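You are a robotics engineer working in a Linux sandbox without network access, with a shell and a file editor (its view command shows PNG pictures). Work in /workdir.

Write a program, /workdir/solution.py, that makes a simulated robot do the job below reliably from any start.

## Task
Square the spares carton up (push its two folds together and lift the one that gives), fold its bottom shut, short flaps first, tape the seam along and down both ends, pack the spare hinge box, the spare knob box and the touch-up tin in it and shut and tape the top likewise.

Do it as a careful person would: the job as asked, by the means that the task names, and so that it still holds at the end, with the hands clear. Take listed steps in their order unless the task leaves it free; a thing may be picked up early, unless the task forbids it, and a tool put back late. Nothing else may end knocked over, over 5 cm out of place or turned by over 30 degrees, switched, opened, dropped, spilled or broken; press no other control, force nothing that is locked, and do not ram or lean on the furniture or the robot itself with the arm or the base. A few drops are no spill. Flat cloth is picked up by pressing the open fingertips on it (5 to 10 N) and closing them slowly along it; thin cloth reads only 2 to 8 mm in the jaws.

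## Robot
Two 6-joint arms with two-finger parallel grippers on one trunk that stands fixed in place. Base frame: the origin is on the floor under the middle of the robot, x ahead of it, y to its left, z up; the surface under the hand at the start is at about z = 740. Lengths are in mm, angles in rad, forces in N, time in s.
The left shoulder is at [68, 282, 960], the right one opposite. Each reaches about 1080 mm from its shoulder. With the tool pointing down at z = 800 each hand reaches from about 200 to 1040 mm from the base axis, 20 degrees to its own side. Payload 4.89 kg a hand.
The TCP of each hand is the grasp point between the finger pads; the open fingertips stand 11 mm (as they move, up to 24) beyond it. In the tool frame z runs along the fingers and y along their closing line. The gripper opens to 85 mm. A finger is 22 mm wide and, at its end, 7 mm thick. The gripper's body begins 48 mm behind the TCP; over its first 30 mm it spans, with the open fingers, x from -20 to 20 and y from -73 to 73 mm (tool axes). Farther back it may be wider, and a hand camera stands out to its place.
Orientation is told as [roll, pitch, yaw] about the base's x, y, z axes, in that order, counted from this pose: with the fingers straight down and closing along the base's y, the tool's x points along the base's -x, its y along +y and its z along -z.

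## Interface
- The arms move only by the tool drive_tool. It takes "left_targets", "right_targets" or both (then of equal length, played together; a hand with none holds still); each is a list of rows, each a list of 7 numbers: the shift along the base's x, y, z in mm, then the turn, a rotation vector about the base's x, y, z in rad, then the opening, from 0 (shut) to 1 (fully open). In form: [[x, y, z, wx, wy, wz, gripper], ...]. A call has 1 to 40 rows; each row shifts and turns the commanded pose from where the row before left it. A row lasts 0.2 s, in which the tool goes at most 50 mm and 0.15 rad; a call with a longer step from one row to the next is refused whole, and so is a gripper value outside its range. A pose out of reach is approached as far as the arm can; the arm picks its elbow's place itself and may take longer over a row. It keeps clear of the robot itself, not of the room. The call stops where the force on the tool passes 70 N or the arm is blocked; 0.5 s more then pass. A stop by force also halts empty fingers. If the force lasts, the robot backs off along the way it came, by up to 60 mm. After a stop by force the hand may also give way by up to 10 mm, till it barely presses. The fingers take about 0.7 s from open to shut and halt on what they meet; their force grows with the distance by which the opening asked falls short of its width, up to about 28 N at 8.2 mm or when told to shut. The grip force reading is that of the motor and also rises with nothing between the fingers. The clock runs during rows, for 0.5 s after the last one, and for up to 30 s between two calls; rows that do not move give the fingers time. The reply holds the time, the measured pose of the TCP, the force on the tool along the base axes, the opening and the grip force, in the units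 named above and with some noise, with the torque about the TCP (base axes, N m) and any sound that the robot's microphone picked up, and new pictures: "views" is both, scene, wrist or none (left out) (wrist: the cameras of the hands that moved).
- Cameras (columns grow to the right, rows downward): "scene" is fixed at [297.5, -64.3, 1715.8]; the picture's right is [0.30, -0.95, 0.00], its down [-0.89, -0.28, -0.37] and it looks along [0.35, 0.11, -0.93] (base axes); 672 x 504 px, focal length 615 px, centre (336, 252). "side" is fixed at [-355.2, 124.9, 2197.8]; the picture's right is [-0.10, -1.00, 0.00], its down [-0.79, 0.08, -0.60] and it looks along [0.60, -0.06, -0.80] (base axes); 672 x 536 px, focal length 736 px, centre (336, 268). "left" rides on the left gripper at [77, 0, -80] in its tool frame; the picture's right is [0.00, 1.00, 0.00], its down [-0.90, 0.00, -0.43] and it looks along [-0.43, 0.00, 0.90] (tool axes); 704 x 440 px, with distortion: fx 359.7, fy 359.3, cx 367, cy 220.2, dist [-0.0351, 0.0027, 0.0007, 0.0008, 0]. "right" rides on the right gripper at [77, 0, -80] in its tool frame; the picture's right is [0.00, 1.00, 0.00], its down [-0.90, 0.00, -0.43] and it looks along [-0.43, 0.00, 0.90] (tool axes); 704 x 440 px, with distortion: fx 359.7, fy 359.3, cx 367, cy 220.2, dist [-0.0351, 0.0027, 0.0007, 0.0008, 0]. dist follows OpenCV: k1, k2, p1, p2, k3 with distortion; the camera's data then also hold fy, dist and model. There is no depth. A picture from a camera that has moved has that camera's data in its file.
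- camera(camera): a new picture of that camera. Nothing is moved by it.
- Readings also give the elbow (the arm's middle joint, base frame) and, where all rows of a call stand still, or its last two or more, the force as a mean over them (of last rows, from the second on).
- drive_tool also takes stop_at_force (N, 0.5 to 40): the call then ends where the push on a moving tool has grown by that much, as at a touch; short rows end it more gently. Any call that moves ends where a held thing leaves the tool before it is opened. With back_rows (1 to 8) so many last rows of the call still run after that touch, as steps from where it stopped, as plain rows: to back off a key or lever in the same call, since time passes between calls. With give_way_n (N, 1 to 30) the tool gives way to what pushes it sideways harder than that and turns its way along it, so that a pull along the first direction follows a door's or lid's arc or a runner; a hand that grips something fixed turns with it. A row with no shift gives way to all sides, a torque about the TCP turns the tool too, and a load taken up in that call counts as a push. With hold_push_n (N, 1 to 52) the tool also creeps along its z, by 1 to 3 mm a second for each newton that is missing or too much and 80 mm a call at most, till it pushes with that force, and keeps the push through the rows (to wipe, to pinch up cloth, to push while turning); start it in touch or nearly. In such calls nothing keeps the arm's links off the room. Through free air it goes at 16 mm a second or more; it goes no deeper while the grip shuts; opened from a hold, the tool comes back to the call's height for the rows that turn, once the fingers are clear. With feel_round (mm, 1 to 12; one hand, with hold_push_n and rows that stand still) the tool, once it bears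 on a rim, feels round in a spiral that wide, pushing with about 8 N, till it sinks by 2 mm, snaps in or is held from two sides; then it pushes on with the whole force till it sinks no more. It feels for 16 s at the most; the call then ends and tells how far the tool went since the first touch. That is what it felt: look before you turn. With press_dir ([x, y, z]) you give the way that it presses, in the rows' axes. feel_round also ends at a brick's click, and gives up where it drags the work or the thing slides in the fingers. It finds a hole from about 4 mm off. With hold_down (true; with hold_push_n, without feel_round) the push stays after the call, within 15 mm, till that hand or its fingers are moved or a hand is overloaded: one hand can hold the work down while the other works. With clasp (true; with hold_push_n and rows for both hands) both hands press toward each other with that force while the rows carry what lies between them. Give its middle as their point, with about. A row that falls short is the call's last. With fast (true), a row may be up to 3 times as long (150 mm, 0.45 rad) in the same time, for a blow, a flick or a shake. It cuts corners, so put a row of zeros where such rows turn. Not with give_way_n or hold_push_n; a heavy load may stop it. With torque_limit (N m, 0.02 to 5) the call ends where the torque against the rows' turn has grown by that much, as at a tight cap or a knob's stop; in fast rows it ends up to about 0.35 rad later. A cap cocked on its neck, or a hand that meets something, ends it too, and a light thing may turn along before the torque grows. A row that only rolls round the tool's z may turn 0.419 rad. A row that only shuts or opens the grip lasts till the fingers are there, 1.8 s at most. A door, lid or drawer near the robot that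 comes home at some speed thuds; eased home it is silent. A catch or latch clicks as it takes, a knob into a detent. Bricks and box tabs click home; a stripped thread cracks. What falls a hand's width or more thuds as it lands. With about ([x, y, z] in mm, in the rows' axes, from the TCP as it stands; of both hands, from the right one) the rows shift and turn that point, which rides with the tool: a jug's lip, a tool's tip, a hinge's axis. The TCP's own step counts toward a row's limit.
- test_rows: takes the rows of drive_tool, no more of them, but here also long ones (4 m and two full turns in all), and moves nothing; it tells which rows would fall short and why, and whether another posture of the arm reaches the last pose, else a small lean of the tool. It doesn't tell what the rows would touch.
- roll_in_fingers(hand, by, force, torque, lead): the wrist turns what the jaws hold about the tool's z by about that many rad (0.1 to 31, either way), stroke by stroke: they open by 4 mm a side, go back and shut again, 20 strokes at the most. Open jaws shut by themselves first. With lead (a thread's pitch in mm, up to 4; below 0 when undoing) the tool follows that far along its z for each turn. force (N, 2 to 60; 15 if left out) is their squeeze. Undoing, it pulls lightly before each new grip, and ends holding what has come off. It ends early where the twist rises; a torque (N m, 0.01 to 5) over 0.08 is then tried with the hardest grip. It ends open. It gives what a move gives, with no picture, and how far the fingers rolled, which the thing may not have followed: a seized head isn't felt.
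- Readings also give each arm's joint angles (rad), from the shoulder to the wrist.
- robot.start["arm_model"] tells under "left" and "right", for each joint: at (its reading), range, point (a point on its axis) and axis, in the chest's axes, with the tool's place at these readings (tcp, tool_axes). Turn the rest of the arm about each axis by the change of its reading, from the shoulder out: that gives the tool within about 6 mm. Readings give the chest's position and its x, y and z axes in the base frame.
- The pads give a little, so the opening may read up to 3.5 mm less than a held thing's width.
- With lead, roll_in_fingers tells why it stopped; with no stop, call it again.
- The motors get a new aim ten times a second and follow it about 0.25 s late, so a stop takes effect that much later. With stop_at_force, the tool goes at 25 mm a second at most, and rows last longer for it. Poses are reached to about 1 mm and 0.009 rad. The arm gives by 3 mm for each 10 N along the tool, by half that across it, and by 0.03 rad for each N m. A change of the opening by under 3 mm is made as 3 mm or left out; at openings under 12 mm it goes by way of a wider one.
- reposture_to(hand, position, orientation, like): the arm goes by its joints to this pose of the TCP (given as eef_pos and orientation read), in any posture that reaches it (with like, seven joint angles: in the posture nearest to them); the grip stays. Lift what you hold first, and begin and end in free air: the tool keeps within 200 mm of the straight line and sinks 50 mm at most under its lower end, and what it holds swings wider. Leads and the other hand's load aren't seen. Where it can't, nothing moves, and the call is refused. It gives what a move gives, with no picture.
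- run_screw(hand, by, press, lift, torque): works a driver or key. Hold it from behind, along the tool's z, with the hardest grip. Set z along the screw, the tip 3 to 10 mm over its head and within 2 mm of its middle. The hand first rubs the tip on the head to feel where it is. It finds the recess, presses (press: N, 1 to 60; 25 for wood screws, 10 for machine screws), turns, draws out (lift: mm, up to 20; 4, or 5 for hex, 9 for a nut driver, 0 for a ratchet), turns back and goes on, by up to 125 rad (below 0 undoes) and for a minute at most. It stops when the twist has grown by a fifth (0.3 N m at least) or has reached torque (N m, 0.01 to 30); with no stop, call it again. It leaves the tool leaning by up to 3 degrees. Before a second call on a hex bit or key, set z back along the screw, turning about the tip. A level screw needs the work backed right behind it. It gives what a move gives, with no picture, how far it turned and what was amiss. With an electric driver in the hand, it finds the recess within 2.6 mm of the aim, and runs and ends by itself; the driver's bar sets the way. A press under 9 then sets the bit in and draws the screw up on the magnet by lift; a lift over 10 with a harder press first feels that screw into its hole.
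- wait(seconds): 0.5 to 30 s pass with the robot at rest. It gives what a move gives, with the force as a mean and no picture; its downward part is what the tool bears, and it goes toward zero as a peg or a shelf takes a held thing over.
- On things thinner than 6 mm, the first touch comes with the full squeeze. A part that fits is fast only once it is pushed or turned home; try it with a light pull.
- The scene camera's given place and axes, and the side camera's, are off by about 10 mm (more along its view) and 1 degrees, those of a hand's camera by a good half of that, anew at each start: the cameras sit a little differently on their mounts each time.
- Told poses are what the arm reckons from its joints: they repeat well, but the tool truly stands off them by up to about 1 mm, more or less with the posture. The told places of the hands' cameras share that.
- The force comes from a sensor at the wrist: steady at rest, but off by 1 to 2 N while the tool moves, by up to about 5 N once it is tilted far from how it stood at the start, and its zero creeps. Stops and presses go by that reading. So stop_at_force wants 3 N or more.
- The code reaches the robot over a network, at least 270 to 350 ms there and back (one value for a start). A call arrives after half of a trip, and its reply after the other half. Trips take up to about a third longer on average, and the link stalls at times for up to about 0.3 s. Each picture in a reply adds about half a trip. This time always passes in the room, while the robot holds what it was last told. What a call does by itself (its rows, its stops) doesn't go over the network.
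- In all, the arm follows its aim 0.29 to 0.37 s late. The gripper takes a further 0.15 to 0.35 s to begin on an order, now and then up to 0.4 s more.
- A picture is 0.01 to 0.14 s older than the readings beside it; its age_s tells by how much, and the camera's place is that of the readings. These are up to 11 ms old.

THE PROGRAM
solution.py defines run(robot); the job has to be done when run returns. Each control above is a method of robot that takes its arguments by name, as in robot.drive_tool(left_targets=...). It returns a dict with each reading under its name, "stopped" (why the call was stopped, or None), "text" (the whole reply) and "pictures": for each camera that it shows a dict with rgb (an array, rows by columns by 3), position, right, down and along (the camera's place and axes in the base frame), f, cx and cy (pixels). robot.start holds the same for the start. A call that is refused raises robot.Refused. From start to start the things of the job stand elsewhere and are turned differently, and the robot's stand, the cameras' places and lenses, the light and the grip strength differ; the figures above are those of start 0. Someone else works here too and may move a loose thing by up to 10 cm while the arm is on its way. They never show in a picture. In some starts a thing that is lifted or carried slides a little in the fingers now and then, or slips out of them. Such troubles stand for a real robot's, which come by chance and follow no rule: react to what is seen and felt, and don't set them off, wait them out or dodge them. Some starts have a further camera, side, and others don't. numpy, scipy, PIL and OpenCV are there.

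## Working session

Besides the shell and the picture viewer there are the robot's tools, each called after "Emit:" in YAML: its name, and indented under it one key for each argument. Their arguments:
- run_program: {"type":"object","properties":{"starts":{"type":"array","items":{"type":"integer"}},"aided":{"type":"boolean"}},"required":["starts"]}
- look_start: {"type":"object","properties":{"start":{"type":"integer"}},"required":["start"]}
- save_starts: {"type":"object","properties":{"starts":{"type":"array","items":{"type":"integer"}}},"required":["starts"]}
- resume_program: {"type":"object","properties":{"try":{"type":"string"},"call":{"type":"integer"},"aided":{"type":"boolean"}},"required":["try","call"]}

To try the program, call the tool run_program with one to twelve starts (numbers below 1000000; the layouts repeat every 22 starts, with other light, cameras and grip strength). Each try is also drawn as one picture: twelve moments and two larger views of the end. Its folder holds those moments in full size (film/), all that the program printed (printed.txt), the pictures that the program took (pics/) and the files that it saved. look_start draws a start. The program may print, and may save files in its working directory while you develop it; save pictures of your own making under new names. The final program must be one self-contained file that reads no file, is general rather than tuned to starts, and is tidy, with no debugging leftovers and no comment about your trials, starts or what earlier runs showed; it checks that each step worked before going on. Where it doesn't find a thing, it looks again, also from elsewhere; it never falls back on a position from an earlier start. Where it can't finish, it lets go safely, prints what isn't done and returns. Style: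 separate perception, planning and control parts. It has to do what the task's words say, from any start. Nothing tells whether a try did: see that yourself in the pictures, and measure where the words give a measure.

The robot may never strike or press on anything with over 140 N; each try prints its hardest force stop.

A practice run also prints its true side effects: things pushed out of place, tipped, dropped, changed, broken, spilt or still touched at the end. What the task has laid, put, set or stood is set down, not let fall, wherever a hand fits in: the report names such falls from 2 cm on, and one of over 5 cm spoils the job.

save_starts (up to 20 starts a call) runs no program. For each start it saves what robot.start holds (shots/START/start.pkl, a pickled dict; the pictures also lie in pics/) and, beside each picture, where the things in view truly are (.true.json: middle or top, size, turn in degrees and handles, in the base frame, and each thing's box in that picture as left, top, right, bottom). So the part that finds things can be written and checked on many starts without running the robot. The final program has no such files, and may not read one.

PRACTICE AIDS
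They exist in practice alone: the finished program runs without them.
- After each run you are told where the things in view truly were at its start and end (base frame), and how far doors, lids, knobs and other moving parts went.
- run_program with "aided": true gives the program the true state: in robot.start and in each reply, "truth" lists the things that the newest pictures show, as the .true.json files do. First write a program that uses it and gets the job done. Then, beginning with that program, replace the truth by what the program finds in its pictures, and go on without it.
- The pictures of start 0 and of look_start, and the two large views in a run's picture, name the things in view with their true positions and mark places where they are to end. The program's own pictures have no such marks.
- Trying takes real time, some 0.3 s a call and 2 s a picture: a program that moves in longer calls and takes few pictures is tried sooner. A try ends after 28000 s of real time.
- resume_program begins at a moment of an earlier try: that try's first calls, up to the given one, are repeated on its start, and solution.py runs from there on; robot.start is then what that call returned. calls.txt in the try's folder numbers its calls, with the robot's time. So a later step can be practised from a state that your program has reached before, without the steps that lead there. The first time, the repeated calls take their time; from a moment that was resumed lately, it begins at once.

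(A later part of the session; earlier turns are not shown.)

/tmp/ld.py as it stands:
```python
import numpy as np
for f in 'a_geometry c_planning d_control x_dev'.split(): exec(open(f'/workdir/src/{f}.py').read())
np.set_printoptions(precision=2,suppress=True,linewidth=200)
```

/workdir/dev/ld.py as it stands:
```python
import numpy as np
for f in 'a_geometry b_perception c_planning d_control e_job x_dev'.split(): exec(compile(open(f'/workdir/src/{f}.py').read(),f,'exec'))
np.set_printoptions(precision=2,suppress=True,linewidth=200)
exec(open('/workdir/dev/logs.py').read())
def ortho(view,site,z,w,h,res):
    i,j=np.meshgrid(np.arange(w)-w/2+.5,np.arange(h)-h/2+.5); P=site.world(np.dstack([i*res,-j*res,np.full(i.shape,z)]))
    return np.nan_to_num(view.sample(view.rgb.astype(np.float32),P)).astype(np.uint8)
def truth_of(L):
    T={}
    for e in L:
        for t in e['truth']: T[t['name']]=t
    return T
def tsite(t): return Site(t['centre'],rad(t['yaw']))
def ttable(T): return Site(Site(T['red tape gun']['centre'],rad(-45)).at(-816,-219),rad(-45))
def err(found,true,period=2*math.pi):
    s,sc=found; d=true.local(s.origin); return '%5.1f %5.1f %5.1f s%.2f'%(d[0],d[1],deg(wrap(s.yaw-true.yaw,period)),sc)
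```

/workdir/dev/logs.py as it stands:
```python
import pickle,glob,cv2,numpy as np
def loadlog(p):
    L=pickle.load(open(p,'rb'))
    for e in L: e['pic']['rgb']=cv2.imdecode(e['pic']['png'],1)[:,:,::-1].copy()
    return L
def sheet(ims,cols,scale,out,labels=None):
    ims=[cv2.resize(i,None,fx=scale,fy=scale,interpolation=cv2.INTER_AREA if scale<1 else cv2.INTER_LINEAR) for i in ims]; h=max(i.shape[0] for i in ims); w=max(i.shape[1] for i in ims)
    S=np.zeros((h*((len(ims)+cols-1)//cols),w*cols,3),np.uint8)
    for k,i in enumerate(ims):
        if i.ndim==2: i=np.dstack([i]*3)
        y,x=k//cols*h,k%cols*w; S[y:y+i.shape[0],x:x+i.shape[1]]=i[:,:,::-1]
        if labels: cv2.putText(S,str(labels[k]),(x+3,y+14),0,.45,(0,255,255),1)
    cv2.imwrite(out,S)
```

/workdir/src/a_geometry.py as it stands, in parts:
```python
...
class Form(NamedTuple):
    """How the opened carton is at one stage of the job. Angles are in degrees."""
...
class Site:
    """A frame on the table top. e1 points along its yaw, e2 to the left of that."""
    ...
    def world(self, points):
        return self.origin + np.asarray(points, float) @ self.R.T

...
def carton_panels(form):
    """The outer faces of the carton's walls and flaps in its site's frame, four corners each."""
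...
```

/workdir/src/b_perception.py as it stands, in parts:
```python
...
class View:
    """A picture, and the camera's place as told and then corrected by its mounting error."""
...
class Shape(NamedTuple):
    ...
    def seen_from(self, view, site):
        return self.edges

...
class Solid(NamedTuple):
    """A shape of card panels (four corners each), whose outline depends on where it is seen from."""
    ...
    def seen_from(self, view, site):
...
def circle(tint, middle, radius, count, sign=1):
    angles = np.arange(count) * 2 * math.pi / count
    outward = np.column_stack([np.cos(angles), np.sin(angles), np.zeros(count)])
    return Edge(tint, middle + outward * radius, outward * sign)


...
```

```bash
    grip_handle(arms, gun_grasp_pose(gun))
    arms.loads["right"] = GUN_LOAD
    arms.shift("right", Z * 90, step=20)


def put_gun(arms, gun):
    grasp = gun_grasp_pose(gun)
    arms.travel({"right": grasp.moved(Z * 90)})
    arms.move({"right": grasp.moved(Z * 25)}, step=15, settle=2)
    arms.move({"right": grasp.moved(-Z * 4)}, step=3, touch=4)
    trace("gun down %.1f" % (arms.pose("right").p[2] - grasp.p[2]), arms)
    del arms.loads["right"]
    leave_handle(arms)


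class Roller:
    """Keeps the tape gun's roller pressed on the carton, station by station."""

    def __init__(self, arms, site, free):
        self.arms, self.site = arms, site
        self.free = free  # the force readings in free air at the last and at the first tilt
        self.offset = np.zeros(2)  # what the felt forces have added to the stations' places
        self.station = None

    def go(self, station):
        self.station = station
        pose = taping_pose(self.site, *(station.place + self.offset), station.tilt)
        self.arms.move({"right": pose}, step=5, twist=0.07, settle=2)

    def push(self):
        share = (self.station.tilt - TILT_LAST) / (TILT_FIRST - TILT_LAST)
        force = (self.arms.force("right") - self.free[0] * (1 - share) - self.free[1] * share) @ self.site.R
        return float(force[[0, 2]] @ self.station.normal)

    def press(self, push):
        """Moves in or out at the present station until the roller pushes with about this force."""
        for _ in range(12):
            excess = self.push() - push
            self.offset = self.offset + self.station.normal * np.clip(0.8 * excess, -2.5, 3.0)
            if abs(excess) < 1.2:
                return
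            if self.offset @ self.station.normal < -20:
                break
            self.go(self.station)
        if self.push() < 2.5:
            raise Trouble("the tape gun's roller does not meet the carton")

    def roll(self, stations, push=4.8):
        """Rolls through the stations; a stretch on which the push was lost is gone over again."""
        for station in stations:
            before = self.station
            self.go(station)
            lost = self.push() < 1.8
            note_roll(self)
            self.press(push)
            if lost:
                self.go(before)
                self.go(station)


def start_tape(roller, leg):
    """Presses the tape's end on the wall and rolls upward, harder each time, until the tape is heard to unwind."""
    for push in (6.5, 7.5, 8.5):
        roller.arms.heard = ""
        roller.go(leg[0])
        roller.press(push)
        roller.roll(leg[1:], push)
        if "rip" in roller.arms.heard:
            return
    raise Trouble("the tape does not stick")


def cut_tape(roller):
    """Tips the gun until its blade is heard to part the tape."""
    roller.arms.heard = ""
    for tilt in np.arange(TILT_LAST + 6, 25, 4):
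        roller.go(roller.station._replace(tilt=tilt))
        if "snap" in roller.arms.heard:
            break
    trace("cut %g %s" % (tilt, roller.arms.heard), roller.arms)


def tape_seam(arms, site, middle):
    """Lays one strip from the right end wall over the seam and down the left one, and cuts it."""
    top, end = middle + HALF_SHUT, LENGTH / 2 + BOARD
    first, second, third = seam_stations(top)
    free = []
    for tilt in (TILT_LAST, TILT_FIRST):
        arms.travel({"right": taping_pose(site, end + 45, top + 110, tilt)})
        free.append(arms.force("right"))
    arms.travel({"left": seam_hold_pose(site, middle, 85)})
    sunk = arms.press_down("left", seam_hold_pose(site, middle, -6), 17)
    trace("seam held %.1f" % sunk, arms, True)
    if abs(sunk) > 10:
        raise Trouble("the flaps are not under the left hand")
    come_in(arms, {"right": taping_pose(site, end + 45, top - TAPE_LEG, TILT_FIRST)})
    roller = Roller(arms, site, free)
    try:
        roller.offset[:] = 4, -3
        start_tape(roller, first[:4])
        roller.roll(first[4:])
        trace("top", arms, True)
        arms.shift("left", Z * 30, step=10)
        arms.move({"left": side_hold_pose(site, middle, 30)}, step=20, twist=0.1, settle=2)
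        arms.press_down("left", side_hold_pose(site, middle), 14)
        trace("side held", arms, True)
        roller.roll(second)
        roller.offset[0] = 6
        roller.roll(third)
        cut_tape(roller)
    finally:
        if roller.station and "right" in arms.loads:
            along, height = roller.station.place + roller.station.normal * 25
            arms.move([{"right": taping_pose(site, along, z, roller.station.tilt)} for z in (height + 5, top + 70)], step=15)
    arms.move({"left": side_hold_pose(site, middle, 30).backed(60)}, step=15)


'''
open('src/d_control.py','w').write(head+body)
s=open('src/c_planning.py').read()
s=s.replace('''def gun_rest(home):
    """The place most like the gun's own at which the arm can lay it down and take it up."""''','''def gun_rest(home, spare=0.0):
    """The place most like the gun's own at which the arm can lay it down and take it up, with reach to spare."""''')
s=s.replace('''            if can_grasp(gun_grasp_pose(site)):
                return site
''','''            if can_grasp(gun_grasp_pose(site)):
                return Site(site.origin + toward * spare, site.yaw)
''')
s=s.replace('''TILT_FIRST, TILT_LAST = 70.0''','''GUN_OPENING = 0.6
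TILT_FIRST, TILT_LAST = 70.0''')
s=s.replace('''def short_flap_poses(''','''OVERBEND = 168.0  # degrees


def short_flap_poses(''')
s=s.replace('''def item_grasp_pose(''','''HOVER = 80.0  # how high over its grasp the hand looks at an item
CARRY_HEIGHT = 70.0


def item_grasp_pose(''').replace('for height in (0, 80)))','for height in (0, HOVER)))')
open('src/c_planning.py','w').write(s)
E
cat > src/e_job.py <<'E'
# ======================================================================================
# The job: looking round
# ======================================================================================

class Scout:
    """Takes the cameras to where they are needed, and keeps track of where things are."""

    def __init__(self, arms, eyes):
        self.arms, self.eyes = arms, eyes
        self.table = None
        self.places = {}  # thing -> site at which it was last seen or left
        self.carton_look = None  # the last look at the opened carton, and the arms' reply at that time

    def note(self, thing, site):
        self.places[thing] = site
        self.arms.blocks[thing] = thing_block(thing, site)

    def forget(self, thing):
        self.places.pop(thing, None)
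        self.arms.blocks.pop(thing, None)

    def blocks_but(self, thing):
        return [block for name, block in self.arms.blocks.items() if name not in (thing, "table")]

    def set_table(self, table):
        self.table = table
        self.arms.blocks.update(furniture(table), table=table_block(table))

    def look_down(self, hand, target, distance, right):
        """Puts a hand's camera over a point, with the other hand out of the way."""
        self.arms.rest(other_hand(hand))
        poses = overhead_poses(hand, target, distance, right)
        self.arms.travel({hand: first_free(hand, poses, self.arms.blocks.values())})

    def find_table(self):
        """The table's near corner, roughly, from the first two cameras that agree on it."""
        def views():
            yield self.eyes.view("scene")
            self.look_down("left", AHEAD.at(60, 60), 500, -X)
            yield self.eyes.view("left")
            self.arms.rest()
            yield from (self.eyes.view(camera) for camera in self.eyes.fixed_cameras[1:])
            self.look_down("right", AHEAD.at(160, 0), 500, Y)
            yield self.eyes.view("right")

        seen = []
        for view in views():
            sighting = locate([view], TABLE_SHAPE, AHEAD, 250, rad(12))
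            trace_table(sighting)
            if sighting.score >= TABLE_SHAPE.enough:
                if any(sighting.site.is_near(other, 60, 4) for other in seen):
                    return sighting.site
                seen.append(sighting.site)
        raise Trouble("the table's corner was not found")

    def survey(self):
        """Finds the table, calibrates the hands' cameras, and notes roughly where everything lies."""
        self.arms.move({hand: pose.moved(Z * max(0, 1150 - pose.p[2])) for hand, pose in self.arms.aim.items()})
        self.arms.rest()
        self.set_table(self.find_table())
        views = []
        for hand in HANDS:
            self.arms.rest(other_hand(hand))
            for pose in survey_poses(hand, self.table):
                if pose_clearance({hand: pose}, self.arms.blocks.values()) >= 20:
                    self.arms.travel({hand: pose})
                    views.append(self.eyes.view(hand))
        views = self.eyes.calibrate(views)
        self.set_table(locate(views, TABLE_SHAPE, self.table, 40, rad(3)).site)
        for thing in (*ITEMS, GUN, CARTON):
            sighting = max((search(view, thing, self.table) for view in views if looks_down(view)),
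                           key=lambda sighting: sighting.score, default=None)
            trace_seen("survey", thing, sighting)
            if sighting and sighting.score >= FAINT * SHAPES[thing].enough:
                self.note(thing, sighting.site)

    def guesses(self, thing):
        """Where a thing may be: where it was last, then wherever it seems to be from one lookout after another."""
        if thing in self.places:
            yield self.places[thing]
        self.forget(thing)
        for hand, along, back in sorted(LOOKOUTS, key=lambda lookout: (lookout[0] == "right") != (thing is GUN)):
            self.look_down(hand, self.table.at(along, back), 440, self.table.e2)
            sighting = search(self.eyes.view(hand), thing, self.table)
            trace_seen("lookout", thing, sighting)
            if sighting.score >= FAINT * SHAPES[thing].enough:
                yield sighting.site

    def approach(self, thing, hand, hover):
        """Takes the hand to the pose hover(site) at a thing and looks, until the thing is where the hand expects it."""
        self.arms.rest(other_hand(hand))
        for site in self.guesses(thing):
            for _ in range(4):
                self.note(thing, site)
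                pose = hover(site)
                if pose_clearance({hand: pose}, self.blocks_but(thing)) < 0:
                    break
                self.arms.travel({hand: pose})
                site, score = sighting = locate([self.eyes.view(hand)], SHAPES[thing], site, 110, SWINGS[thing])
                trace_seen("close", thing, sighting)
                if score < SHAPES[thing].enough:
                    break
                self.note(thing, site)
                wanted = hover(site)
                if np.linalg.norm(wanted.p - pose.p) < 15 and np.linalg.norm(turn_between(pose.R, wanted.R)) < 0.15:
                    return site
        self.forget(thing)
        raise Trouble(f"the {thing.name} was not found")

    def observe_carton(self, forms, hands=HANDS):
        """Looks at the opened carton from its ends: the form that it has of those given, its site, and the views."""
        if self.carton_look and self.carton_look[0] is self.arms.reply and self.carton_look[1][0] in forms:
            return self.carton_look[1]
        site, top = self.places[CARTON], max(form.top for form in forms)
        for higher in (0, 90, 0):
            self.arms.blocks[CARTON] = carton_block(site, max(forms, key=lambda form: form.top))
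            blocks = self.arms.blocks.values()
            self.arms.travel({hand: first_free(hand, end_view_poses(hand, site, top + higher), blocks) for hand in hands})
            views = [self.eyes.view(hand) for hand in hands]
            form, sighting = locate_carton(views, forms, site)
            trace_carton(views, forms, site, form, sighting)
            if sighting.score >= CARTON_SEEN:
                expected, site = site, sighting.site
                self.places[CARTON], self.arms.blocks[CARTON] = site, carton_block(site, form)
                if site.is_near(expected, 35, 10):
                    self.carton_look = self.arms.reply, (form, site, views)
                    return form, site, views
        raise Trouble("the carton is not as it should be at this step")


# ======================================================================================
# The job: its steps
# ======================================================================================

class Job:
    """Each step first looks how far things have got, so that it can be begun again after trouble."""

    def __init__(self, robot):
        self.arms = Arms(robot)
        self.scout = Scout(self.arms, Eyes(robot))
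        self.turning_site = self.taping_site = None
        self.held = None  # the thing in a hand
        self.gun_home = self.gun_left_at = None
        self.carton_opened = False

    def steps(self):
        yield "look round", self.look_round
        for _ in ITEMS:
            yield "clear the working space", self.park_an_item
        yield "square the carton up", self.square_carton
        yield "stand it bottom up", lambda: self.roll_carton(TUBES, UPTURNED_OPEN)
        yield "fold its bottom shut", lambda: self.fold_flaps(UPTURNED_OPEN, UPTURNED_FOLDED)
        yield "tape its bottom", lambda: self.tape(UPTURNED_FOLDED, UPTURNED_SHUT)
        yield "turn it over", lambda: self.roll_carton((UPTURNED_SHUT,), ON_ITS_SIDE)
        yield "turn it over", lambda: self.roll_carton((ON_ITS_SIDE,), UPRIGHT_OPEN)
        for item in ITEMS:
            yield f"pack the {item.name}", lambda item=item: self.pack(item)
        yield "fold its top shut", lambda: self.fold_flaps(UPRIGHT_OPEN, UPRIGHT_FOLDED)
        yield "tape its top", lambda: self.tape(UPRIGHT_FOLDED, UPRIGHT_SHUT)
        yield "take the hands clear", self.arms.rest

    def look_round(self):
        self.scout.survey()
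        self.turning_site, self.taping_site = choose_sites(self.scout.table)

    def grasp_for(self, item, site):
        return choose_grasp(item, site, self.scout.blocks_but(item), self.arms.aim["left"])

    def take(self, item):
        def hover(site):
            return item_grasp_pose(self.grasp_for(item, site)[0], item, HOVER).opened(item_opening(item))

        place, _ = self.grasp_for(item, self.scout.approach(item, "left", hover))
        pick_item(self.arms, item, place)
        self.held = item
        del self.arms.blocks[item]

    def park_held_item(self):
        item, table = self.held, self.scout.table
        place = parking_place(table, item, self.scout.blocks_but(item))
        if table.local(self.arms.aim["left"].p)[1] < 330:
            self.arms.travel({"left": item_grasp_pose(table.shifted(PARKING_LANE, 330, math.pi), item, CARRY_HEIGHT)})
        put_item(self.arms, item, place)
        self.held = None
        self.scout.note(item, place)

    def park_an_item(self):
        """Moves the item that is easiest to take out of the working space."""
        places = self.scout.places
        waiting = [item for item in ITEMS if item not in places or not is_parked(self.scout.table, places[item])]
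        if waiting:
            self.take(max(waiting, key=lambda item: (
                min(self.grasp_for(item, places[item])[1], 8) + self.scout.table.local(places[item].origin)[1] / 100
                if item in places else math.inf)))
            self.park_held_item()

    def square_carton(self):
        def hover(site):
            return first_free("left", overhead_poses("left", site.at(CARTON.middle, 0), 440, -site.e1),
                              self.arms.blocks.values())

        if self.carton_opened:
            try:
                return self.scout.observe_carton(TUBES)
            except Trouble:
                self.carton_opened = False
        for _ in range(4):
            flat = self.scout.approach(CARTON, "left", hover)
            if flat.is_near(self.turning_site, 12, 3):
                self.carton_opened = True
                square_up(self.arms, flat)
                return self.scout.observe_carton(TUBES)
            slide_flat(self.arms, flat, self.turning_site)
            self.scout.note(CARTON, self.turning_site)
        raise Trouble("the flat carton does not slide to its place")

    def bring_carton(self, forms, goal):
        """Looks at the carton and carries it to the goal if it is not there; returns its form and site."""
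        for _ in range(3):
            form, site, _ = self.scout.observe_carton(forms)
            if site.is_near(goal, 20, 4) or form in TUBES:
                return form, site
            carry_carton(self.arms, site, goal, form)
            self.scout.places[CARTON] = goal
        raise Trouble("the carton does not stay at its place")

    def roll_carton(self, before, after):
        form, site = self.bring_carton((*before, after), self.turning_site)
        if form is not after:
            quarter_turn(self.arms, site, self.turning_site, form, after)
            self.scout.places[CARTON] = self.turning_site
            if self.scout.observe_carton((form, after))[0] is not after:
                raise Trouble("the carton did not turn with the hands")

    def fold_flaps(self, before, after):
        form, site = self.bring_carton((before, after), self.taping_site)
        if form is before:
            fold_short_flaps(self.arms, site, form.middle)
            fold_long_flaps(self.arms, site, form.middle)
            if self.scout.observe_carton((before, after))[0] is not after:
                raise Trouble("the flaps are still open")

    def pack(self, item):
        self.bring_carton((UPRIGHT_OPEN,), self.taping_site)
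        site = self.scout.places[CARTON]
        self.take(item)
        pack_item(self.arms, item, site)
        self.held = None
        self.scout.forget(item)
        place, foot = packing_place(site, item)
        sighting = locate([self.scout.eyes.view("left")], SHAPES[item].lifted(foot), place, 30, SWINGS[item])
        trace_seen("packed", item, sighting)
        if sighting.score < FAINT * SHAPES[item].enough:
            raise Trouble(f"the {item.name} is not seen in the carton")

    def take_gun(self):
        def hover(site):
            grasp = gun_grasp_pose(site)
            return (grasp if can_grasp(grasp) else gun_drag_pose(site)).backed(90).opened(GUN_OPENING)

        for _ in range(3):
            gun = self.scout.approach(GUN, "right", hover)
            if self.gun_home is None or (self.gun_left_at and not gun.is_near(self.gun_left_at, 25, 15)):
                self.gun_home = gun
            self.gun_left_at = None
            if can_grasp(gun_grasp_pose(gun)):
                pick_gun(self.arms, gun)
                self.held = GUN
                del self.arms.blocks[GUN]
                return
            self.scout.note(GUN, drag_gun(self.arms, gun))
        raise Trouble("the tape gun stays out of reach")

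    def return_gun(self):
        self.gun_left_at = gun_rest(self.gun_home)
        put_gun(self.arms, self.gun_left_at)
        self.held = None
        self.scout.note(GUN, self.gun_left_at)

    def tape(self, before, after):
        form, _ = self.bring_carton((before, after), self.taping_site)
        self.take_gun()
        form, site, _ = self.scout.observe_carton((form,), ["left"])
        if not site.is_near(self.taping_site, 25, 5):
            raise Trouble("the carton has left its place")
        tape_seam(self.arms, site, form.middle)
        self.return_gun()
        form, site, views = self.scout.observe_carton((before, after))
        bare = bare_stretches(views, site, form.middle)
        if form is not after or bare:
            raise Trouble("the tape is missing on " + (" and ".join(bare) or "the seam"))

    def tidy_up(self):
        """After trouble: takes the hands out of the work and sets down what they hold."""
        for hand in list(self.arms.loads):
            if not self.arms.holds(hand):
                del self.arms.loads[hand]
        if not self.arms.loads:
            self.held = None
        self.arms.draw_back()
        if self.held is GUN:
            self.return_gun()
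        elif self.held:
            self.park_held_item()

    def attempt(self, name, step):
        """Tells whether a step got done within a few attempts."""
        for _ in range(ATTEMPTS):
            try:
                step()
                return True
            except (Trouble, self.arms.robot.Refused) as trouble:
                print(f"Trouble in the step '{name}': {trouble}.")
            for _ in range(ATTEMPTS):
                try:
                    self.tidy_up()
                    break
                except (Trouble, self.arms.robot.Refused) as trouble:
                    print(f"Trouble in letting go: {trouble}.")
            else:
                return False
        return False


ATTEMPTS = 4


def run(robot):
    job = Job(robot)
    steps = list(job.steps())
    for index, (name, step) in enumerate(steps):
        if not job.attempt(name, step):
            job.attempt(*steps[-1])
            print("Not done: " + ", ".join(dict.fromkeys(name for name, _ in steps[index:-1] or steps[-1:])) + ".")
            return
    print("The carton is packed, shut and taped.")
E
python3 - <<'E'
s=open('/workdir/src/a_geometry.py').read()
s=s.replace('''def unit(v):''','''def other_hand(hand):
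    return HANDS[1 - HANDS.index(hand)]


def unit(v):''')
open('/workdir/src/a_geometry.py','w').write(s)
s=open('/workdir/src/b_perception.py').read()
s=s.replace('''SWINGS = {''','''FAINT = 0.75  # a sighting with this share of the needed score is worth a closer look
SWINGS = {''')
s=s.replace('''def locate_carton(''','''def looks_down(view):
    return view.R[2, 2] < -0.85 and view.position[2] > TABLE_Z + 380


def search(view, thing, table):
    """The best place for a thing anywhere on the part of the table that a view from above shows."""
    sight = view.R[:, 2]
    middle = Site(view.position + sight * (TABLE_Z - view.position[2]) / sight[2], table.yaw)
    return locate([view], SHAPES[thing], middle, 300, SWINGS[thing])


def locate_carton(''')
open('/workdir/src/b_perception.py','w').write(s)
s=open('/workdir/src/c_planning.py').read()
s=s.replace('''LOOKOUTS = (''','''AHEAD = Site((300, 0), rad(-45))  # round here the search for the table's corner begins
LOOKOUTS = (''')
open('/workdir/src/c_planning.py','w').write(s)
s=open('/workdir/src/d_control.py').read()
s=s.replace('''    def forget_aims(self''','''    def holds(self, hand):
        """Whether something keeps the fingers from closing as far as they are told to."""
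        return self.width(hand) > max(10.0, 85 * self.aim[hand].g + 1.5)

    def forget_aims(self''')
open('/workdir/src/d_control.py','w').write(s)
E
cat > src/x_dev.py <<'E'

np.set_printoptions(precision=1,suppress=True,linewidth=200)
import pickle,time,base64,traceback
TRUTH={}; JOB=[None]; LOG=[]; STATE=None; FIRST=0; LAST=99; OUT=[]; SAVE=True; NCALL=[0]; PEEK=False
def say(*a):
    OUT.append(' '.join(str(x) for x in a))
def note(rep):
    for t in rep.get('truth') or []: TRUTH[t['name']]=t
    return rep.get('truth') or []
def cur_site():
    return JOB[0].scout.places.get(CARTON) if JOB[0] else None
def flaps(ts):
    o=[]
    for t in sorted(ts,key=lambda t:t['name']):
        if 'now' in t and 'carton' in t['name']:
            k=''.join(w[0] for w in t['name'].replace('spares carton','').split())
            if k not in('bw','rw') and abs(t['now'])>1.5: o.append(k+'=%.0f'%t['now'])
    return ' '.join(o)
def trace(tag,arms,truth=False):
    s=cur_site(); R=s.R if s else np.eye(3); x=''
    if truth and PEEK: x=flaps(note(arms.robot.camera(camera='scene')))
    say(' ',tag,'#%d'%NCALL[0],*[f"|{h[0]} F{arms.force(h)@R} w{arms.width(h):.1f}" for h in HANDS],x)
def note_roll(r): say('    roll',r.station.place,'%.0f'%r.station.tilt,r.offset,'%.1f'%r.push(),r.arms.reply.get('heard') or '')
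TN={'tape gun':'red tape gun','carton':'spares carton'}
def trace_table(s): say('table',s.site.origin[:2],'%.1f s%.2f'%(deg(s.site.yaw),s.score))
def trace_seen(tag,thing,s):
    t=TRUTH.get(TN.get(thing.name,thing.name)); x=''
    if t and s: tr=Site(t['centre'],rad(t['yaw'])); x='err %s %.1f z%.0f t%s'%(tr.local(s.site.origin)[:2],deg(wrap(s.site.yaw-tr.yaw)) if thing is not TIN else 0,t['centre'][2]-740,t['tilt'])
    if s: say(' ',tag,thing.name,s.site.origin[:2],'%.0f s%.2f'%(deg(s.site.yaw),s.score),x)
    if LOG: LOG[-1]['tag']=tag+' '+thing.name
FORMS={v:k for k,v in list(globals().items()) if isinstance(v,Form)}
def trace_carton(views,forms,near,form,s):
    t=TRUTH.get('spares carton'); x=''
    if t: x='true %s y%.1f t%s '%(s.site.local(t['centre']),deg(wrap(rad(t['yaw'])-s.site.yaw,math.pi)),t['tilt'])+flaps(LASTTRUTH)
    say('  carton',FORMS.get(form,'tube%d'%form.skew),'#%d'%NCALL[0],near.local(s.site.origin)[:2],'%.1f s%.2f'%(deg(wrap(s.site.yaw-near.yaw)),s.score),x)
    for e in LOG[-len(views):]: e.update(tag='carton',near=(near.origin,near.yaw),forms=[tuple(f) for f in forms],form=tuple(form),site=(s.site.origin,s.site.yaw))
LASTTRUTH=[]
class Spy:
    def __init__(s,robot): s.r=robot; s.start=robot.start; s.Refused=robot.Refused
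    def drive_tool(s,**k):
        NCALL[0]+=1; r=s.r.drive_tool(**k)
        if r['stopped'] and 'as much as' not in r['stopped']: say('    STOP #%d'%NCALL[0],r['stopped'][:160])
        h=str(r.get('heard') or '')
        if h.replace('rip','').replace('snap','').strip(', '): say('    HEARD #%d'%NCALL[0],h)
        return r
    def camera(s,camera):
        NCALL[0]+=1; r=s.r.camera(camera=camera); LASTTRUTH[:]=note(r); p=dict(r['pictures'][camera]); p['png']=cv2.imencode('.png',np.asarray(p.pop('rgb'))[:,:,::-1])[1]
        LOG.append(dict(tag='',n=NCALL[0],cam=camera,pic=p,truth=list(LASTTRUTH),error=JOB[0].scout.eyes.errors.get(camera,np.zeros(6)))); return r
def pack_site(s): return s and (s.origin[:2].tolist(),s.yaw)
def get_state(j):
    sc=j.scout; return dict(n=NCALL[0],err={k:v.tolist() for k,v in sc.eyes.errors.items()},table=pack_site(sc.table),A=pack_site(j.turning_site),B=pack_site(j.taping_site),places={t.name:pack_site(s) for t,s in sc.places.items()},home=pack_site(j.gun_home),left=pack_site(j.gun_left_at),opened=j.carton_opened,g={h:j.arms.aim[h].g for h in HANDS})
def set_state(j,d):
    sc=j.scout; U=lambda v:v and Site(*v); NCALL[0]=d['n']; sc.eyes.errors={k:np.array(v) for k,v in d['err'].items()}; sc.set_table(U(d['table'])); j.turning_site,j.taping_site=U(d['A']),U(d['B'])
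    for t in (*ITEMS,GUN,CARTON):
        if t.name in d['places']: sc.note(t,U(d['places'][t.name]))
    j.gun_home,j.gun_left_at,j.carton_opened=U(d['home']),U(d['left']),d['opened']
def run(robot):
    note(robot.start); t0=time.time(); job=JOB[0]=Job(Spy(robot)); states={}; global print; P=print
    def print(*a): say('!!',*a); P(*a,'#%d'%NCALL[0])
    if STATE: set_state(job,STATE)
    steps=list(job.steps())
    try:
        for index,(name,step) in enumerate(steps):
            if not FIRST<=index<=LAST: continue
            if index: states[index]=get_state(job)
            say('STEP',index,name,'#%d t%.0f real%.0f'%(NCALL[0],job.arms.reply['time_s'],time.time()-t0))
            if not job.attempt(name,step): P('GAVE UP at',index,name); break
            if index==0:
                say('errors',job.scout.eyes.errors['left']*(1,1,1,1e3,1e3,1e3),job.scout.eyes.errors['right']*(1,1,1,1e3,1e3,1e3))
                t=TRUTH.get('red tape gun'); say('table',job.scout.table.origin[:2],'%.1f'%deg(job.scout.table.yaw),t and job.scout.table.local(t['centre']),'A',job.turning_site.origin[:2],'%.0f'%deg(job.turning_site.yaw),'B',job.taping_site.origin[:2],'%.0f'%deg(job.taping_site.yaw))
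        else: P('DONE')
    except Exception: P(traceback.format_exc()[-900:])
    finally:
        print=P; P('calls',NCALL[0],'real %.0f'%(time.time()-t0)); open('out.txt','w').write('\n'.join(OUT)+'\n'); pickle.dump(LOG,open('log.pkl','wb')); pickle.dump(states,open('states.pkl','wb'))
E
cat > b.sh <<'E'
#!/bin/bash
cd /workdir; cat src/a_geometry.py src/b_perception.py src/c_planning.py src/d_control.py src/e_job.py "$@" > solution.py; python3 -m py_compile solution.py
E
sed -i "s/d_control x_dev/d_control e_job x_dev/" dev/ld.py
echo "ATTEMPTS=2; PEEK=True" > dev/g1.py; ./b.sh src/x_dev.py dev/g1.py; python3 -m pyflakes solution.py 2>/dev/null | head
```

```text
(no output)
```

Emit:
run_program:
  starts: [1]
  aided: true

```text
start 1: the program ran to its end; ended at 962 s after 364 calls; force stops 0; side effects: none; picture: runs/039_start1/film.png
truly, at the start (base frame, mm): spares carton middle [646.0, -179.0, 742.0], turned -53.0 degrees; spare hinge box middle [403.0, -35.0, 760.0], turned 111.0 degrees; spares carton inside top [610.0, -206.0, 828.0], turned -53.0 degrees; spare knob box middle [539.0, 54.0, 760.0], turned -95.0 degrees; touch-up tin middle [512.0, 180.0, 761.0], turned -64.0 degrees; spares carton back bottom flap middle [671.0, -371.0, 752.0], turned to 0.0 degrees (shut 90.0, open 0.0); spares carton front bottom flap middle [570.0, -235.0, 742.0], turned to 0.0 degrees (shut 90.0, open 0.0); spares carton left bottom flap middle [552.0, -204.0, 749.0], turned to 0.0 degrees (shut 90.0, open 0.0); spares carton right bottom flap middle [695.0, -397.0, 745.0], turned to -0.0 degrees (shut 90.0, open 0.0); spares carton back wall middle [747.0, -316.0, 752.0], turned to 178.0 degrees (shut 90.0, open 0.0); spares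 carton left wall middle [625.0, -151.0, 749.0], turned to 2.0 degrees (shut 90.0, open 0.0); spares carton right wall middle [768.0, -344.0, 745.0], turned to 2.0 degrees (shut 90.0, open 0.0); carton leaflet middle [881.0, -20.0, 873.0], turned -51.0 degrees; spares carton left top flap middle [697.0, -97.0, 749.0], turned to 0.0 degrees (shut 90.0, open 0.0); spares carton back top flap middle [822.0, -260.0, 752.0], turned to 0.0 degrees (shut 90.0, open 0.0); spares carton front top flap middle [721.0, -123.0, 742.0], turned to 0.0 degrees (shut 90.0, open 0.0)
truly, at the end (base frame, mm): spares carton middle [512.0, -216.0, 876.0], turned -40.0 degrees; spare hinge box middle [639.0, 295.0, 760.0], turned 135.0 degrees; spares carton inside top [568.0, -150.0, 921.0], turned -40.0 degrees; spare knob box middle [703.0, 358.0, 760.0], turned -45.0 degrees; touch-up tin middle [767.0, 422.0, 761.0], turned -109.0 degrees; spares carton right bottom flap middle [629.0, -201.0, 922.0], turned to 91.5 degrees (shut 90.0, open 0.0); spares carton left bottom flap middle [508.0, -100.0, 922.0], turned to 91.0 degrees (shut 90.0, open 0.0); spares carton front bottom flap middle [540.0, -183.0, 927.0], turned to 90.2 degrees (shut 90.0, open 0.0); spares carton back bottom flap middle [598.0, -118.0, 927.0], turned to 90.3 degrees (shut 90.0, open 0.0); spares carton right wall middle [662.0, -229.0, 876.0], turned to 89.1 degrees (shut 90.0, open 0.0); spares carton left wall middle [475.0, -72.0, 876.0], turned to 89.1 degrees (shut 90.0, open 0.0); spares carton back wall middle [625.0, -85.0, 876.0], turned to 90.9 degrees (shut 90.0, open 0.0); spares carton right top flap middle [662.0, -229.0, 787.0], turned to -0.0 degrees (shut 90.0, open 0.0); spares carton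 left top flap middle [475.0, -72.0, 787.0], turned to -0.0 degrees (shut 90.0, open 0.0); spares carton front top flap middle [512.0, -216.0, 783.0], turned to 0.3 degrees (shut 90.0, open 0.0); spares carton back top flap middle [625.0, -86.0, 783.0], turned to 1.1 degrees (shut 90.0, open 0.0)
truly, parts that move: spares carton back bottom flap turns from 90 (shut) to 0 (open) degrees: 0 at the start, 0 to 90.4 on the way, 90.3 at the end; spares carton front bottom flap turns from 90 (shut) to 0 (open) degrees: 0 at the start, 0 to 90.3 on the way, 90.2 at the end; spares carton left bottom flap turns from 90 (shut) to 0 (open) degrees: 0 at the start, 0 to 164 on the way, 91 at the end; spares carton right bottom flap turns from 90 (shut) to 0 (open) degrees: -0 at the start, -0 to 163.3 on the way, 91.5 at the end; spares carton back wall turns from 90 (shut) to 0 (open) degrees: 178 at the start, 51.6 to 178 on the way, 90.9 at the end; spares carton left wall turns from 90 (shut) to 0 (open) degrees: 2 at the start, 2 to 128.4 on the way, 89.1 at the end; spares carton right wall turns from 90 (shut) to 0 (open) degrees: 2 at the start, 2 to 128.4 on the way, 89.1 at the end; spares carton left top flap turns from 90 (shut) to 0 (open) degrees: 0 at the start, 0 to 0 on the way, -0 at the end
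Trouble in the step 'tape its bottom': the tape gun's roller does not meet the carton. #226
Trouble in the step 'tape its bottom': the tape is missing on the right end and the top. #364
GAVE UP at 7 tape its bottom
calls 364 real 1347
```

```bash
cd /workdir && cut -c1-190 runs/039_start1/out.txt | head -175
```

```text
STEP 0 look round #0 t0 real0
table [214.1   5.5] -44.8 s0.64
table [205.6   5.3] -46.0 s0.49
  survey spare hinge box [403.2 -35.6] 111 s0.90 err [-0.7  0.1] 0.5 z20 t0
  survey spare knob box [537.7  53.5] -95 s0.87 err [ 0.6 -1.2] 0.3 z20 t0
  survey touch-up tin [512.  180.6] -45 s0.73 err [-0.5  0.2] 0.0 z21 t0
  survey tape gun [ 942.3 -435. ] 55 s0.73 err [-0.3 -3. ] 0.2 z29 t0
  survey carton [ 644.9 -178.7] -54 s0.46 err [-0.9 -0.7] -0.5 z2 t0
errors [ -3.2  -0.5 -10.6  -0.3 -15.6  -7.5] [-2.6 -3.8 15.2  0.6 -5.3  3.9]
table [213.3   0.8] -45.3 [819.4 211.8  29. ] A [509.7 -99.9] -72 B [ 551.9 -142.5] -49
STEP 1 clear the working space #30 t74 real102
  close touch-up tin [512.3 179. ] -45 s0.72 err [ 1.  -0.2] 0.0 z21 t0
  grip #36 |l F[ 1.1 -0.7 -0.2] w51.3 |r F[-0.1 -0.3  0.3] w85.1 
  put True -0.4 #40 |l F[ 1.5 -0.6  0.3] w51.3 |r F[-0.3 -0.   0.4] w85.1 
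STEP 2 clear the working space #42 t141 real155
  close spare knob box [538.2  55. ] -95 s0.94 err [-0.9 -0.8] 0.1 z20 t0
  grip #48 |l F[-0.6 -0.4  0.4] w51.3 |r F[-0.3 -0.2  0.5] w85.1 
  put True 0.5 #53 |l F[-0.1  0.1 -1.2] w51.3 |r F[ 0.1 -0.3  0.4] w85.1 
STEP 3 clear the working space #55 t183 real193
  close spare hinge box [403.1 -34.5] 111 s0.95 err [ 0.4 -0.2] 0.4 z20 t0
  grip #60 |l F[-0.8  0.1  0.6] w52.8 |r F[ 0.5 -0.1  0.7] w85.1 
  put True 0.1 #65 |l F[-0.4 -0.1  0.4] w52.8 |r F[ 0.7 -0.3  0.6] w85.1 
STEP 4 square the carton up #67 t218 real227
  close carton [ 645.3 -179.1] -54 s0.77 err [-0.4 -0.6] -0.6 z2 t0
  pinch #72 |l F[-2.7 -0.3  0.7] w34.3 |r F[ 3.3 -0.4 -0.4] w34.1 
  close carton [512.7 -98.3] -73 s0.69 err [ 0.2 -0.4] 0.4 z2 t0
  squeeze #81 |l F[-6.9 -0.2  1.2] w34.3 |r F[ 7.5  0.5 -0.1] w34.1 
  squeeze #82 |l F[-10.3  -0.3   1.9] w34.3 |r F[10.5 -0.  -0.3] w34.1 
  squeeze #83 |l F[-14.2   1.    2.2] w34.3 |r F[13.6  0.1 -0.4] w34.1 
  squeeze #84 |l F[-17.5  -1.1   3. ] w34.3 |r F[17.  -0.6 -0.1] w34.1 
  squeeze #85 |l F[-21.1   0.8   3.3] w34.3 |r F[22.2  0.  -0.1] w34.1 
  squeeze #86 |l F[-25.9   0.5   4.5] w34.3 |r F[23.9  0.   0.8] w34.1 
  squeeze #87 |l F[-25.2   0.6   4.4] w34.3 |r F[22.7 -0.2  0.6] w34.1 
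  100 #88 |l F[-0.8  0.  -2.4] w34.3 |r F[ 3.1 -0.8  3.4] w34.1 
  130 #90 |l F[ 1.4  0.3 -1.1] w34.3 |r F[1.2 0.4 0.8] w34.1 
  carton tube62 #95 [-11.5  -0.6] -0.5 s0.65 true [5.  0.9 2. ] y1.1 t0 lw=64
STEP 5 stand it bottom up #95 t305 real347
  clasp 3 #100 |l F[-5.   0.1 -1.4] w69.3 |r F[ 5.4 -1.9  2.5] w68.9 
  over #102 |l F[-9.1  1.   0. ] w68.4 |r F[12.6  0.6  0.4] w68.9 
  down True 137.5 #103 |l F[-4.5  1.3 -0.3] w68.0 |r F[ 7.8 -0.3 -1.9] w58.3 
  carton UPTURNED_OPEN #108 [ 2.8 -2.2] 1.4 s0.75 true [ -4.5 -85.7 136. ] y-1.1 t90 lw=89
STEP 6 fold its bottom shut #108 t344 real397
  clasp 3 #113 |l F[-6.5 -0.3 -1. ] w68.4 |r F[ 7.9 -0.6  0. ] w68.4 
  over #115 |l F[-6.1 -3.6 -1.7] w68.4 |r F[ 8.8  1.6 -1.1] w68.4 
  down True 135.4 #116 |l F[-6.  -3.9 -1.3] w68.0 |r F[8.6 2.7 1.9] w60.5 
  carton UPTURNED_OPEN #121 [ 2.  -2.5] -0.1 s0.77 true [ -5.4 -85.3 136. ] y-0.6 t90 lw=88
  short #125 |l F[2.4 0.7 2. ] w51.3 |r F[-1.5 -0.5  1.2] w51.3 lbf=164 lw=90 rbf=163
  short off #128 |l F[ 1.5 -0.7 -1.2] w51.3 |r F[ 1.4 -1.  -0.6] w51.3 lbf=91 lw=89 rbf=91
  long #132 |l F[-0.5  4.2  4.8] w85.1 |r F[-0.7 -3.5  6.5] w85.1 bbf=86 fbf=87 lbf=91 lw=89 rbf=91
  long off #135 |l F[-0.7  0.7 -0.6] w85.1 |r F[-1.9 -1.   1.1] w85.1 bbf=45 fbf=46 lbf=91 lw=89 rbf=91
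  carton UPTURNED_FOLDED #138 [0.3 1. ] 0.4 s0.77 true [ -2.1 -85.9 136. ] y-0.0 t90 bbf=45 fbf=46 lbf=91 lw=89 rbf=91
STEP 7 tape its bottom #138 t415 real479
  close tape gun [ 941.8 -433.7] 55 s0.70 err [ 0.4 -1.9] 0.3 z29 t0
  gun #144 |l F[ 0.3 -0.6 -0.1] w85.1 |r F[-2.4 -1.7  1.1] w23.1 
  carton UPTURNED_FOLDED #147 [ 1.  -0.1] -0.0 s0.88 true [ -3.1 -85.9 136. ] y-0.0 t90 bbf=45 fbf=46 lbf=91 lw=89 rbf=91
  seam held -2.7 #155 |l F[ 6.1 -1.7 16.7] w70.0 |r F[-3.5 -1.7 -4. ] w23.1 bbf=90 fbf=90 lbf=91 lw=89 rbf=91
    roll [135.5 136.5] 70 [-8.6 -3. ] 5.8 
    roll [135.5 148.5] 70 [-9.1 -3. ] 5.8 rip
    roll [135.5 160.5] 70 [-9.7 -3. ] 6.1 rip
    roll [135.5 172.5] 70 [-10.1  -3. ] 6.6 
    roll [135.5 184.5] 70 [-7.9 -3. ] 4.7 rip
    roll [133.8 193.6] 70 [-8. -3.] 6.7 
    roll [131. 198.] 70 [-5.8 -2.2] 4.0 rip
    roll [126.6 200.8] 70 [-6.3 -2.7] 4.9 
    roll [122.5 201.5] 70 [-6.2 -2.6] 6.0 
    roll [112.  202.5] 70 [-6.2 -2.6] 3.0 
    roll [ 98.  202.5] 70 [-6.2 -4. ] 3.7 rip
    roll [ 80.  202.5] 70 [-6.2 -4.9] 6.2 rip
    roll [ 60.  202.5] 70 [-6.2 -3.8] 3.2 rip
  top #184 |l F[ 1.9 -0.2 15.7] w69.3 |r F[-2.1 -1.5  2.3] w23.1 bbf=90 fbf=90 lbf=91 lw=89 rbf=91
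    STOP #185 stopped in row 3 (left hand): the held thing left the tool; the commanded pose is now the measured one
  side held #192 |l F[-1.6 -1.  14. ] w12.8 |r F[-3.1 -1.6 -3.8] w23.1 bbf=90 fbf=90 lbf=91 lw=89 rbf=91
    roll [ 60.  202.5] 70 [-6.2 -4.4] 4.2 
    roll [ 48.  202.5] 54 [-6.2 -4.9] 3.7 
    roll [ 36.  202.5] 38 [-6.2 -5.7] 10.5 rip
    roll [ 24.  202.5] 22 [-6.2 -3.2] 8.2 rip
    roll [ 12.  202.5] 6 [-6.2 -2.2] 4.3 
    roll [  0.  202.5] -10 [-6.2 -2.6] 3.6 rip
    roll [-20.  202.5] -10 [-6.2 -3.6] 5.8 
    roll [-40.  202.5] -10 [-6.2 -2.8] 4.1 rip, rip
    roll [-60.  202.5] -10 [-6.2 -3.3] 4.6 
    roll [-80.  202.5] -10 [-6.2 -3.5] 4.6 rip
    roll [-98.  202.5] -10 [-6.2 -3.7] 3.7 rip
    roll [-112.   202.5] -10 [-6.2 -4.5] 5.7 rip
    roll [-122.5  201.5] -10 [ 6.  -3.8] 6.5 
    roll [-126.6  200.8] -10 [ 6.  -3.7] 4.6 
    roll [-131.  198.] -10 [ 6.1 -3.8] 4.8 
    roll [-133.8  193.6] -10 [ 6.1 -3.8] 2.9 
    roll [-135.5  184.5] -10 [ 6.7 -4.1] 2.2 
!! Trouble in the step 'tape its bottom': the tape gun's roller does not meet the carton.
  gun down 1.2 #231 |l F[ 0.9  0.4 -0.9] w12.8 |r F[-2.6 -1.7 -1.5] w22.9 
  carton UPTURNED_SHUT #236 [-3.2  4.1] 0.7 s0.71 true [ -1.9 -86.5 136. ] y-0.7 t90 bbf=90 btf=2 fbf=90 lbf=91 lw=89 rbf=92
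  close tape gun [ 944.3 -432.5] 55 s0.73 err [ 0.9 -2.2] 0.4 z29 t0
  gun #242 |l F[-0.1  0.2  0.5] w84.7 |r F[-4.6 -2.3  1.5] w23.5 
  carton UPTURNED_SHUT #245 [ 1.6 -0.6] -0.1 s0.84 true [ -3.4 -85.9 136. ] y-0.6 t90 bbf=90 btf=2 fbf=90 lbf=91 lw=89 rbf=92
  seam held -3.4 #253 |l F[ 3.1 -0.9 16.1] w69.3 |r F[-2.8 -1.  -3.8] w23.5 bbf=90 btf=2 fbf=90 lbf=91 lw=89 rbf=92
    roll [135.5 136.5] 70 [-10.4  -3. ] 4.8 
    roll [135.5 148.5] 70 [-12.1  -3. ] 6.2 rip
    roll [135.5 160.5] 70 [-12.3  -3. ] 6.5 rip
    roll [135.5 172.5] 70 [-12.3  -3. ] 6.9 
    roll [135.5 184.5] 70 [-10.6  -3. ] 5.0 rip
    roll [133.8 193.6] 70 [-10.4  -3. ] 6.7 
    roll [131. 198.] 70 [-8.2 -2.2] 3.2 rip
    roll [126.6 200.8] 70 [-9.5 -3.4] 6.2 
    roll [122.5 201.5] 70 [-9.6 -3.9] 4.7 
    roll [112.  202.5] 70 [-9.6 -4. ] 3.6 
    roll [ 98.  202.5] 70 [-9.6 -4.9] 5.1 rip
    roll [ 80.  202.5] 70 [-9.6 -4.7] 4.2 rip
    roll [ 60.  202.5] 70 [-9.6 -5.2] 3.9 rip
  top #283 |l F[ 2.8 -0.6 15.6] w69.3 |r F[-2.3 -2.   0.5] w23.1 bbf=90 btf=2 fbf=90 lbf=91 lw=89 rbf=92
    STOP #284 stopped in row 3 (left hand): the held thing left the tool; the commanded pose is now the measured one
  side held #291 |l F[-0.7 -0.3 14.9] w12.8 |r F[-2.3 -1.7 -3.4] w23.1 bbf=90 btf=2 fbf=90 lbf=91 lw=89 rbf=92
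    roll [ 60.  202.5] 70 [-9.6 -5.9] 5.2 
    roll [ 48.  202.5] 54 [-9.6 -5.6] 6.4 rip
    roll [ 36.  202.5] 38 [-9.6 -5.1] 8.8 
    roll [ 24.  202.5] 22 [-9.6 -3.5] 6.0 rip
    roll [ 12.  202.5] 6 [-9.6 -2.6] 6.2 
    roll [  0.  202.5] -10 [-9.6 -2.5] 3.7 rip
    roll [-20.  202.5] -10 [-9.6 -3.4] 6.6 rip
    roll [-40.  202.5] -10 [-9.6 -1.9] 5.0 rip
    roll [-60.  202.5] -10 [-9.6 -1.8] 6.4 rip
    roll [-80.  202.5] -10 [-9.6 -1.2] 3.3 
    roll [-98.  202.5] -10 [-9.6 -2.2] 4.3 rip
    roll [-112.   202.5] -10 [-9.6 -2.6] 5.2 
    roll [-122.5  201.5] -10 [ 6.  -2.2] 6.0 
    roll [-126.6  200.8] -10 [ 6.  -1.5] 5.7 
    roll [-131.  198.] -10 [ 5.8 -0.9] 5.5 
    roll [-133.8  193.6] -10 [ 5.4 -0.5] 8.5 
    roll [-135.5  184.5] -10 [2.8 0.5] 1.6 
    roll [-135.5  172.5] -10 [6.1 0.5] 4.2 
    roll [-135.5  160.5] -10 [6.6 0.5] 3.7 rip
    roll [-135.5  148.5] -10 [7.4 0.5] 4.0 rip
    roll [-135.5  136.5] -10 [8.1 0.5] 4.1 
    roll [-135.5  124.5] -10 [8.7 0.5] 4.5 
  cut 24  #353 |l F[ 7.7  1.  12. ] w13.6 |r F[-25.1  -2.7  19.3] w23.1 
  gun down 0.3 #359 |l F[ 0.9  0.8 -0.4] w12.8 |r F[-3.2 -1.4 -1.6] w23.1 
  carton UPTURNED_SHUT #364 [16.8  4.8] 8.6 s0.67 true [ -2.9 -85.9 136. ] y-0.1 t90 bbf=90 fbf=90 lbf=91 lw=89 rbf=92
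!! Trouble in the step 'tape its bottom': the tape is missing on the right end and the top.
```

```bash
cd /workdir && cat > dev/show.py <<'E'
import sys; exec(open('/workdir/dev/ld.py').read())
L=loadlog(f'/workdir/runs/{sys.argv[1]}/log.pkl'); ns=[int(a) for a in sys.argv[4:]]
E=[e for e in L if e['n'] in ns]; ims=[]
for e in E:
    im=e['pic']['rgb'].copy()
    if e['tag']=='carton':
        v=View(e['cam'],e['pic'],e['error']); site=Site(*e['site'])
        for ed in Solid(carton_panels(Form(*e['form']))).seen_from(v,site):
            P=(site.world(ed.points)-v.position)@v.R; uv=cv2.projectPoints(P,np.zeros(3),np.zeros(3),v.K,v.dist)[0][:,0]
            for u in uv: cv2.circle(im,(int(round(u[0])),int(round(u[1]))),2,(255,0,255),-1)
    ims.append(im)
sheet(ims,int(sys.argv[2]),float(sys.argv[3]),'/workdir/v/a.png',[f"{e['n']} {e['cam']} {e['tag']}" for e in E])
E
python3 dev/show.py 039_start1 2 .9 94 95 235 236 363 364; sed -n '214,232p' runs/039_start1/calls.txt | tr '\n' ';'; ls runs/039_start1
```

```text
214 605.0 s drive_tool;215 606.8 s drive_tool;216 608.6 s drive_tool;217 610.2 s drive_tool;218 611.8 s drive_tool;219 613.6 s drive_tool;220 615.2 s drive_tool;221 616.8 s drive_tool;222 618.4 s drive_tool;223 620.0 s drive_tool;224 621.7 s drive_tool;225 623.3 s drive_tool;226 625.9 s drive_tool;227 629.0 s drive_tool;228 638.3 s drive_tool;229 643.7 s drive_tool;230 646.1 s drive_tool;231 649.2 s drive_tool;232 651.2 s drive_tool;calls.txt
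film
film.png
log.pkl
out.txt
pics
printed.txt
solution.py
states.pkl
```

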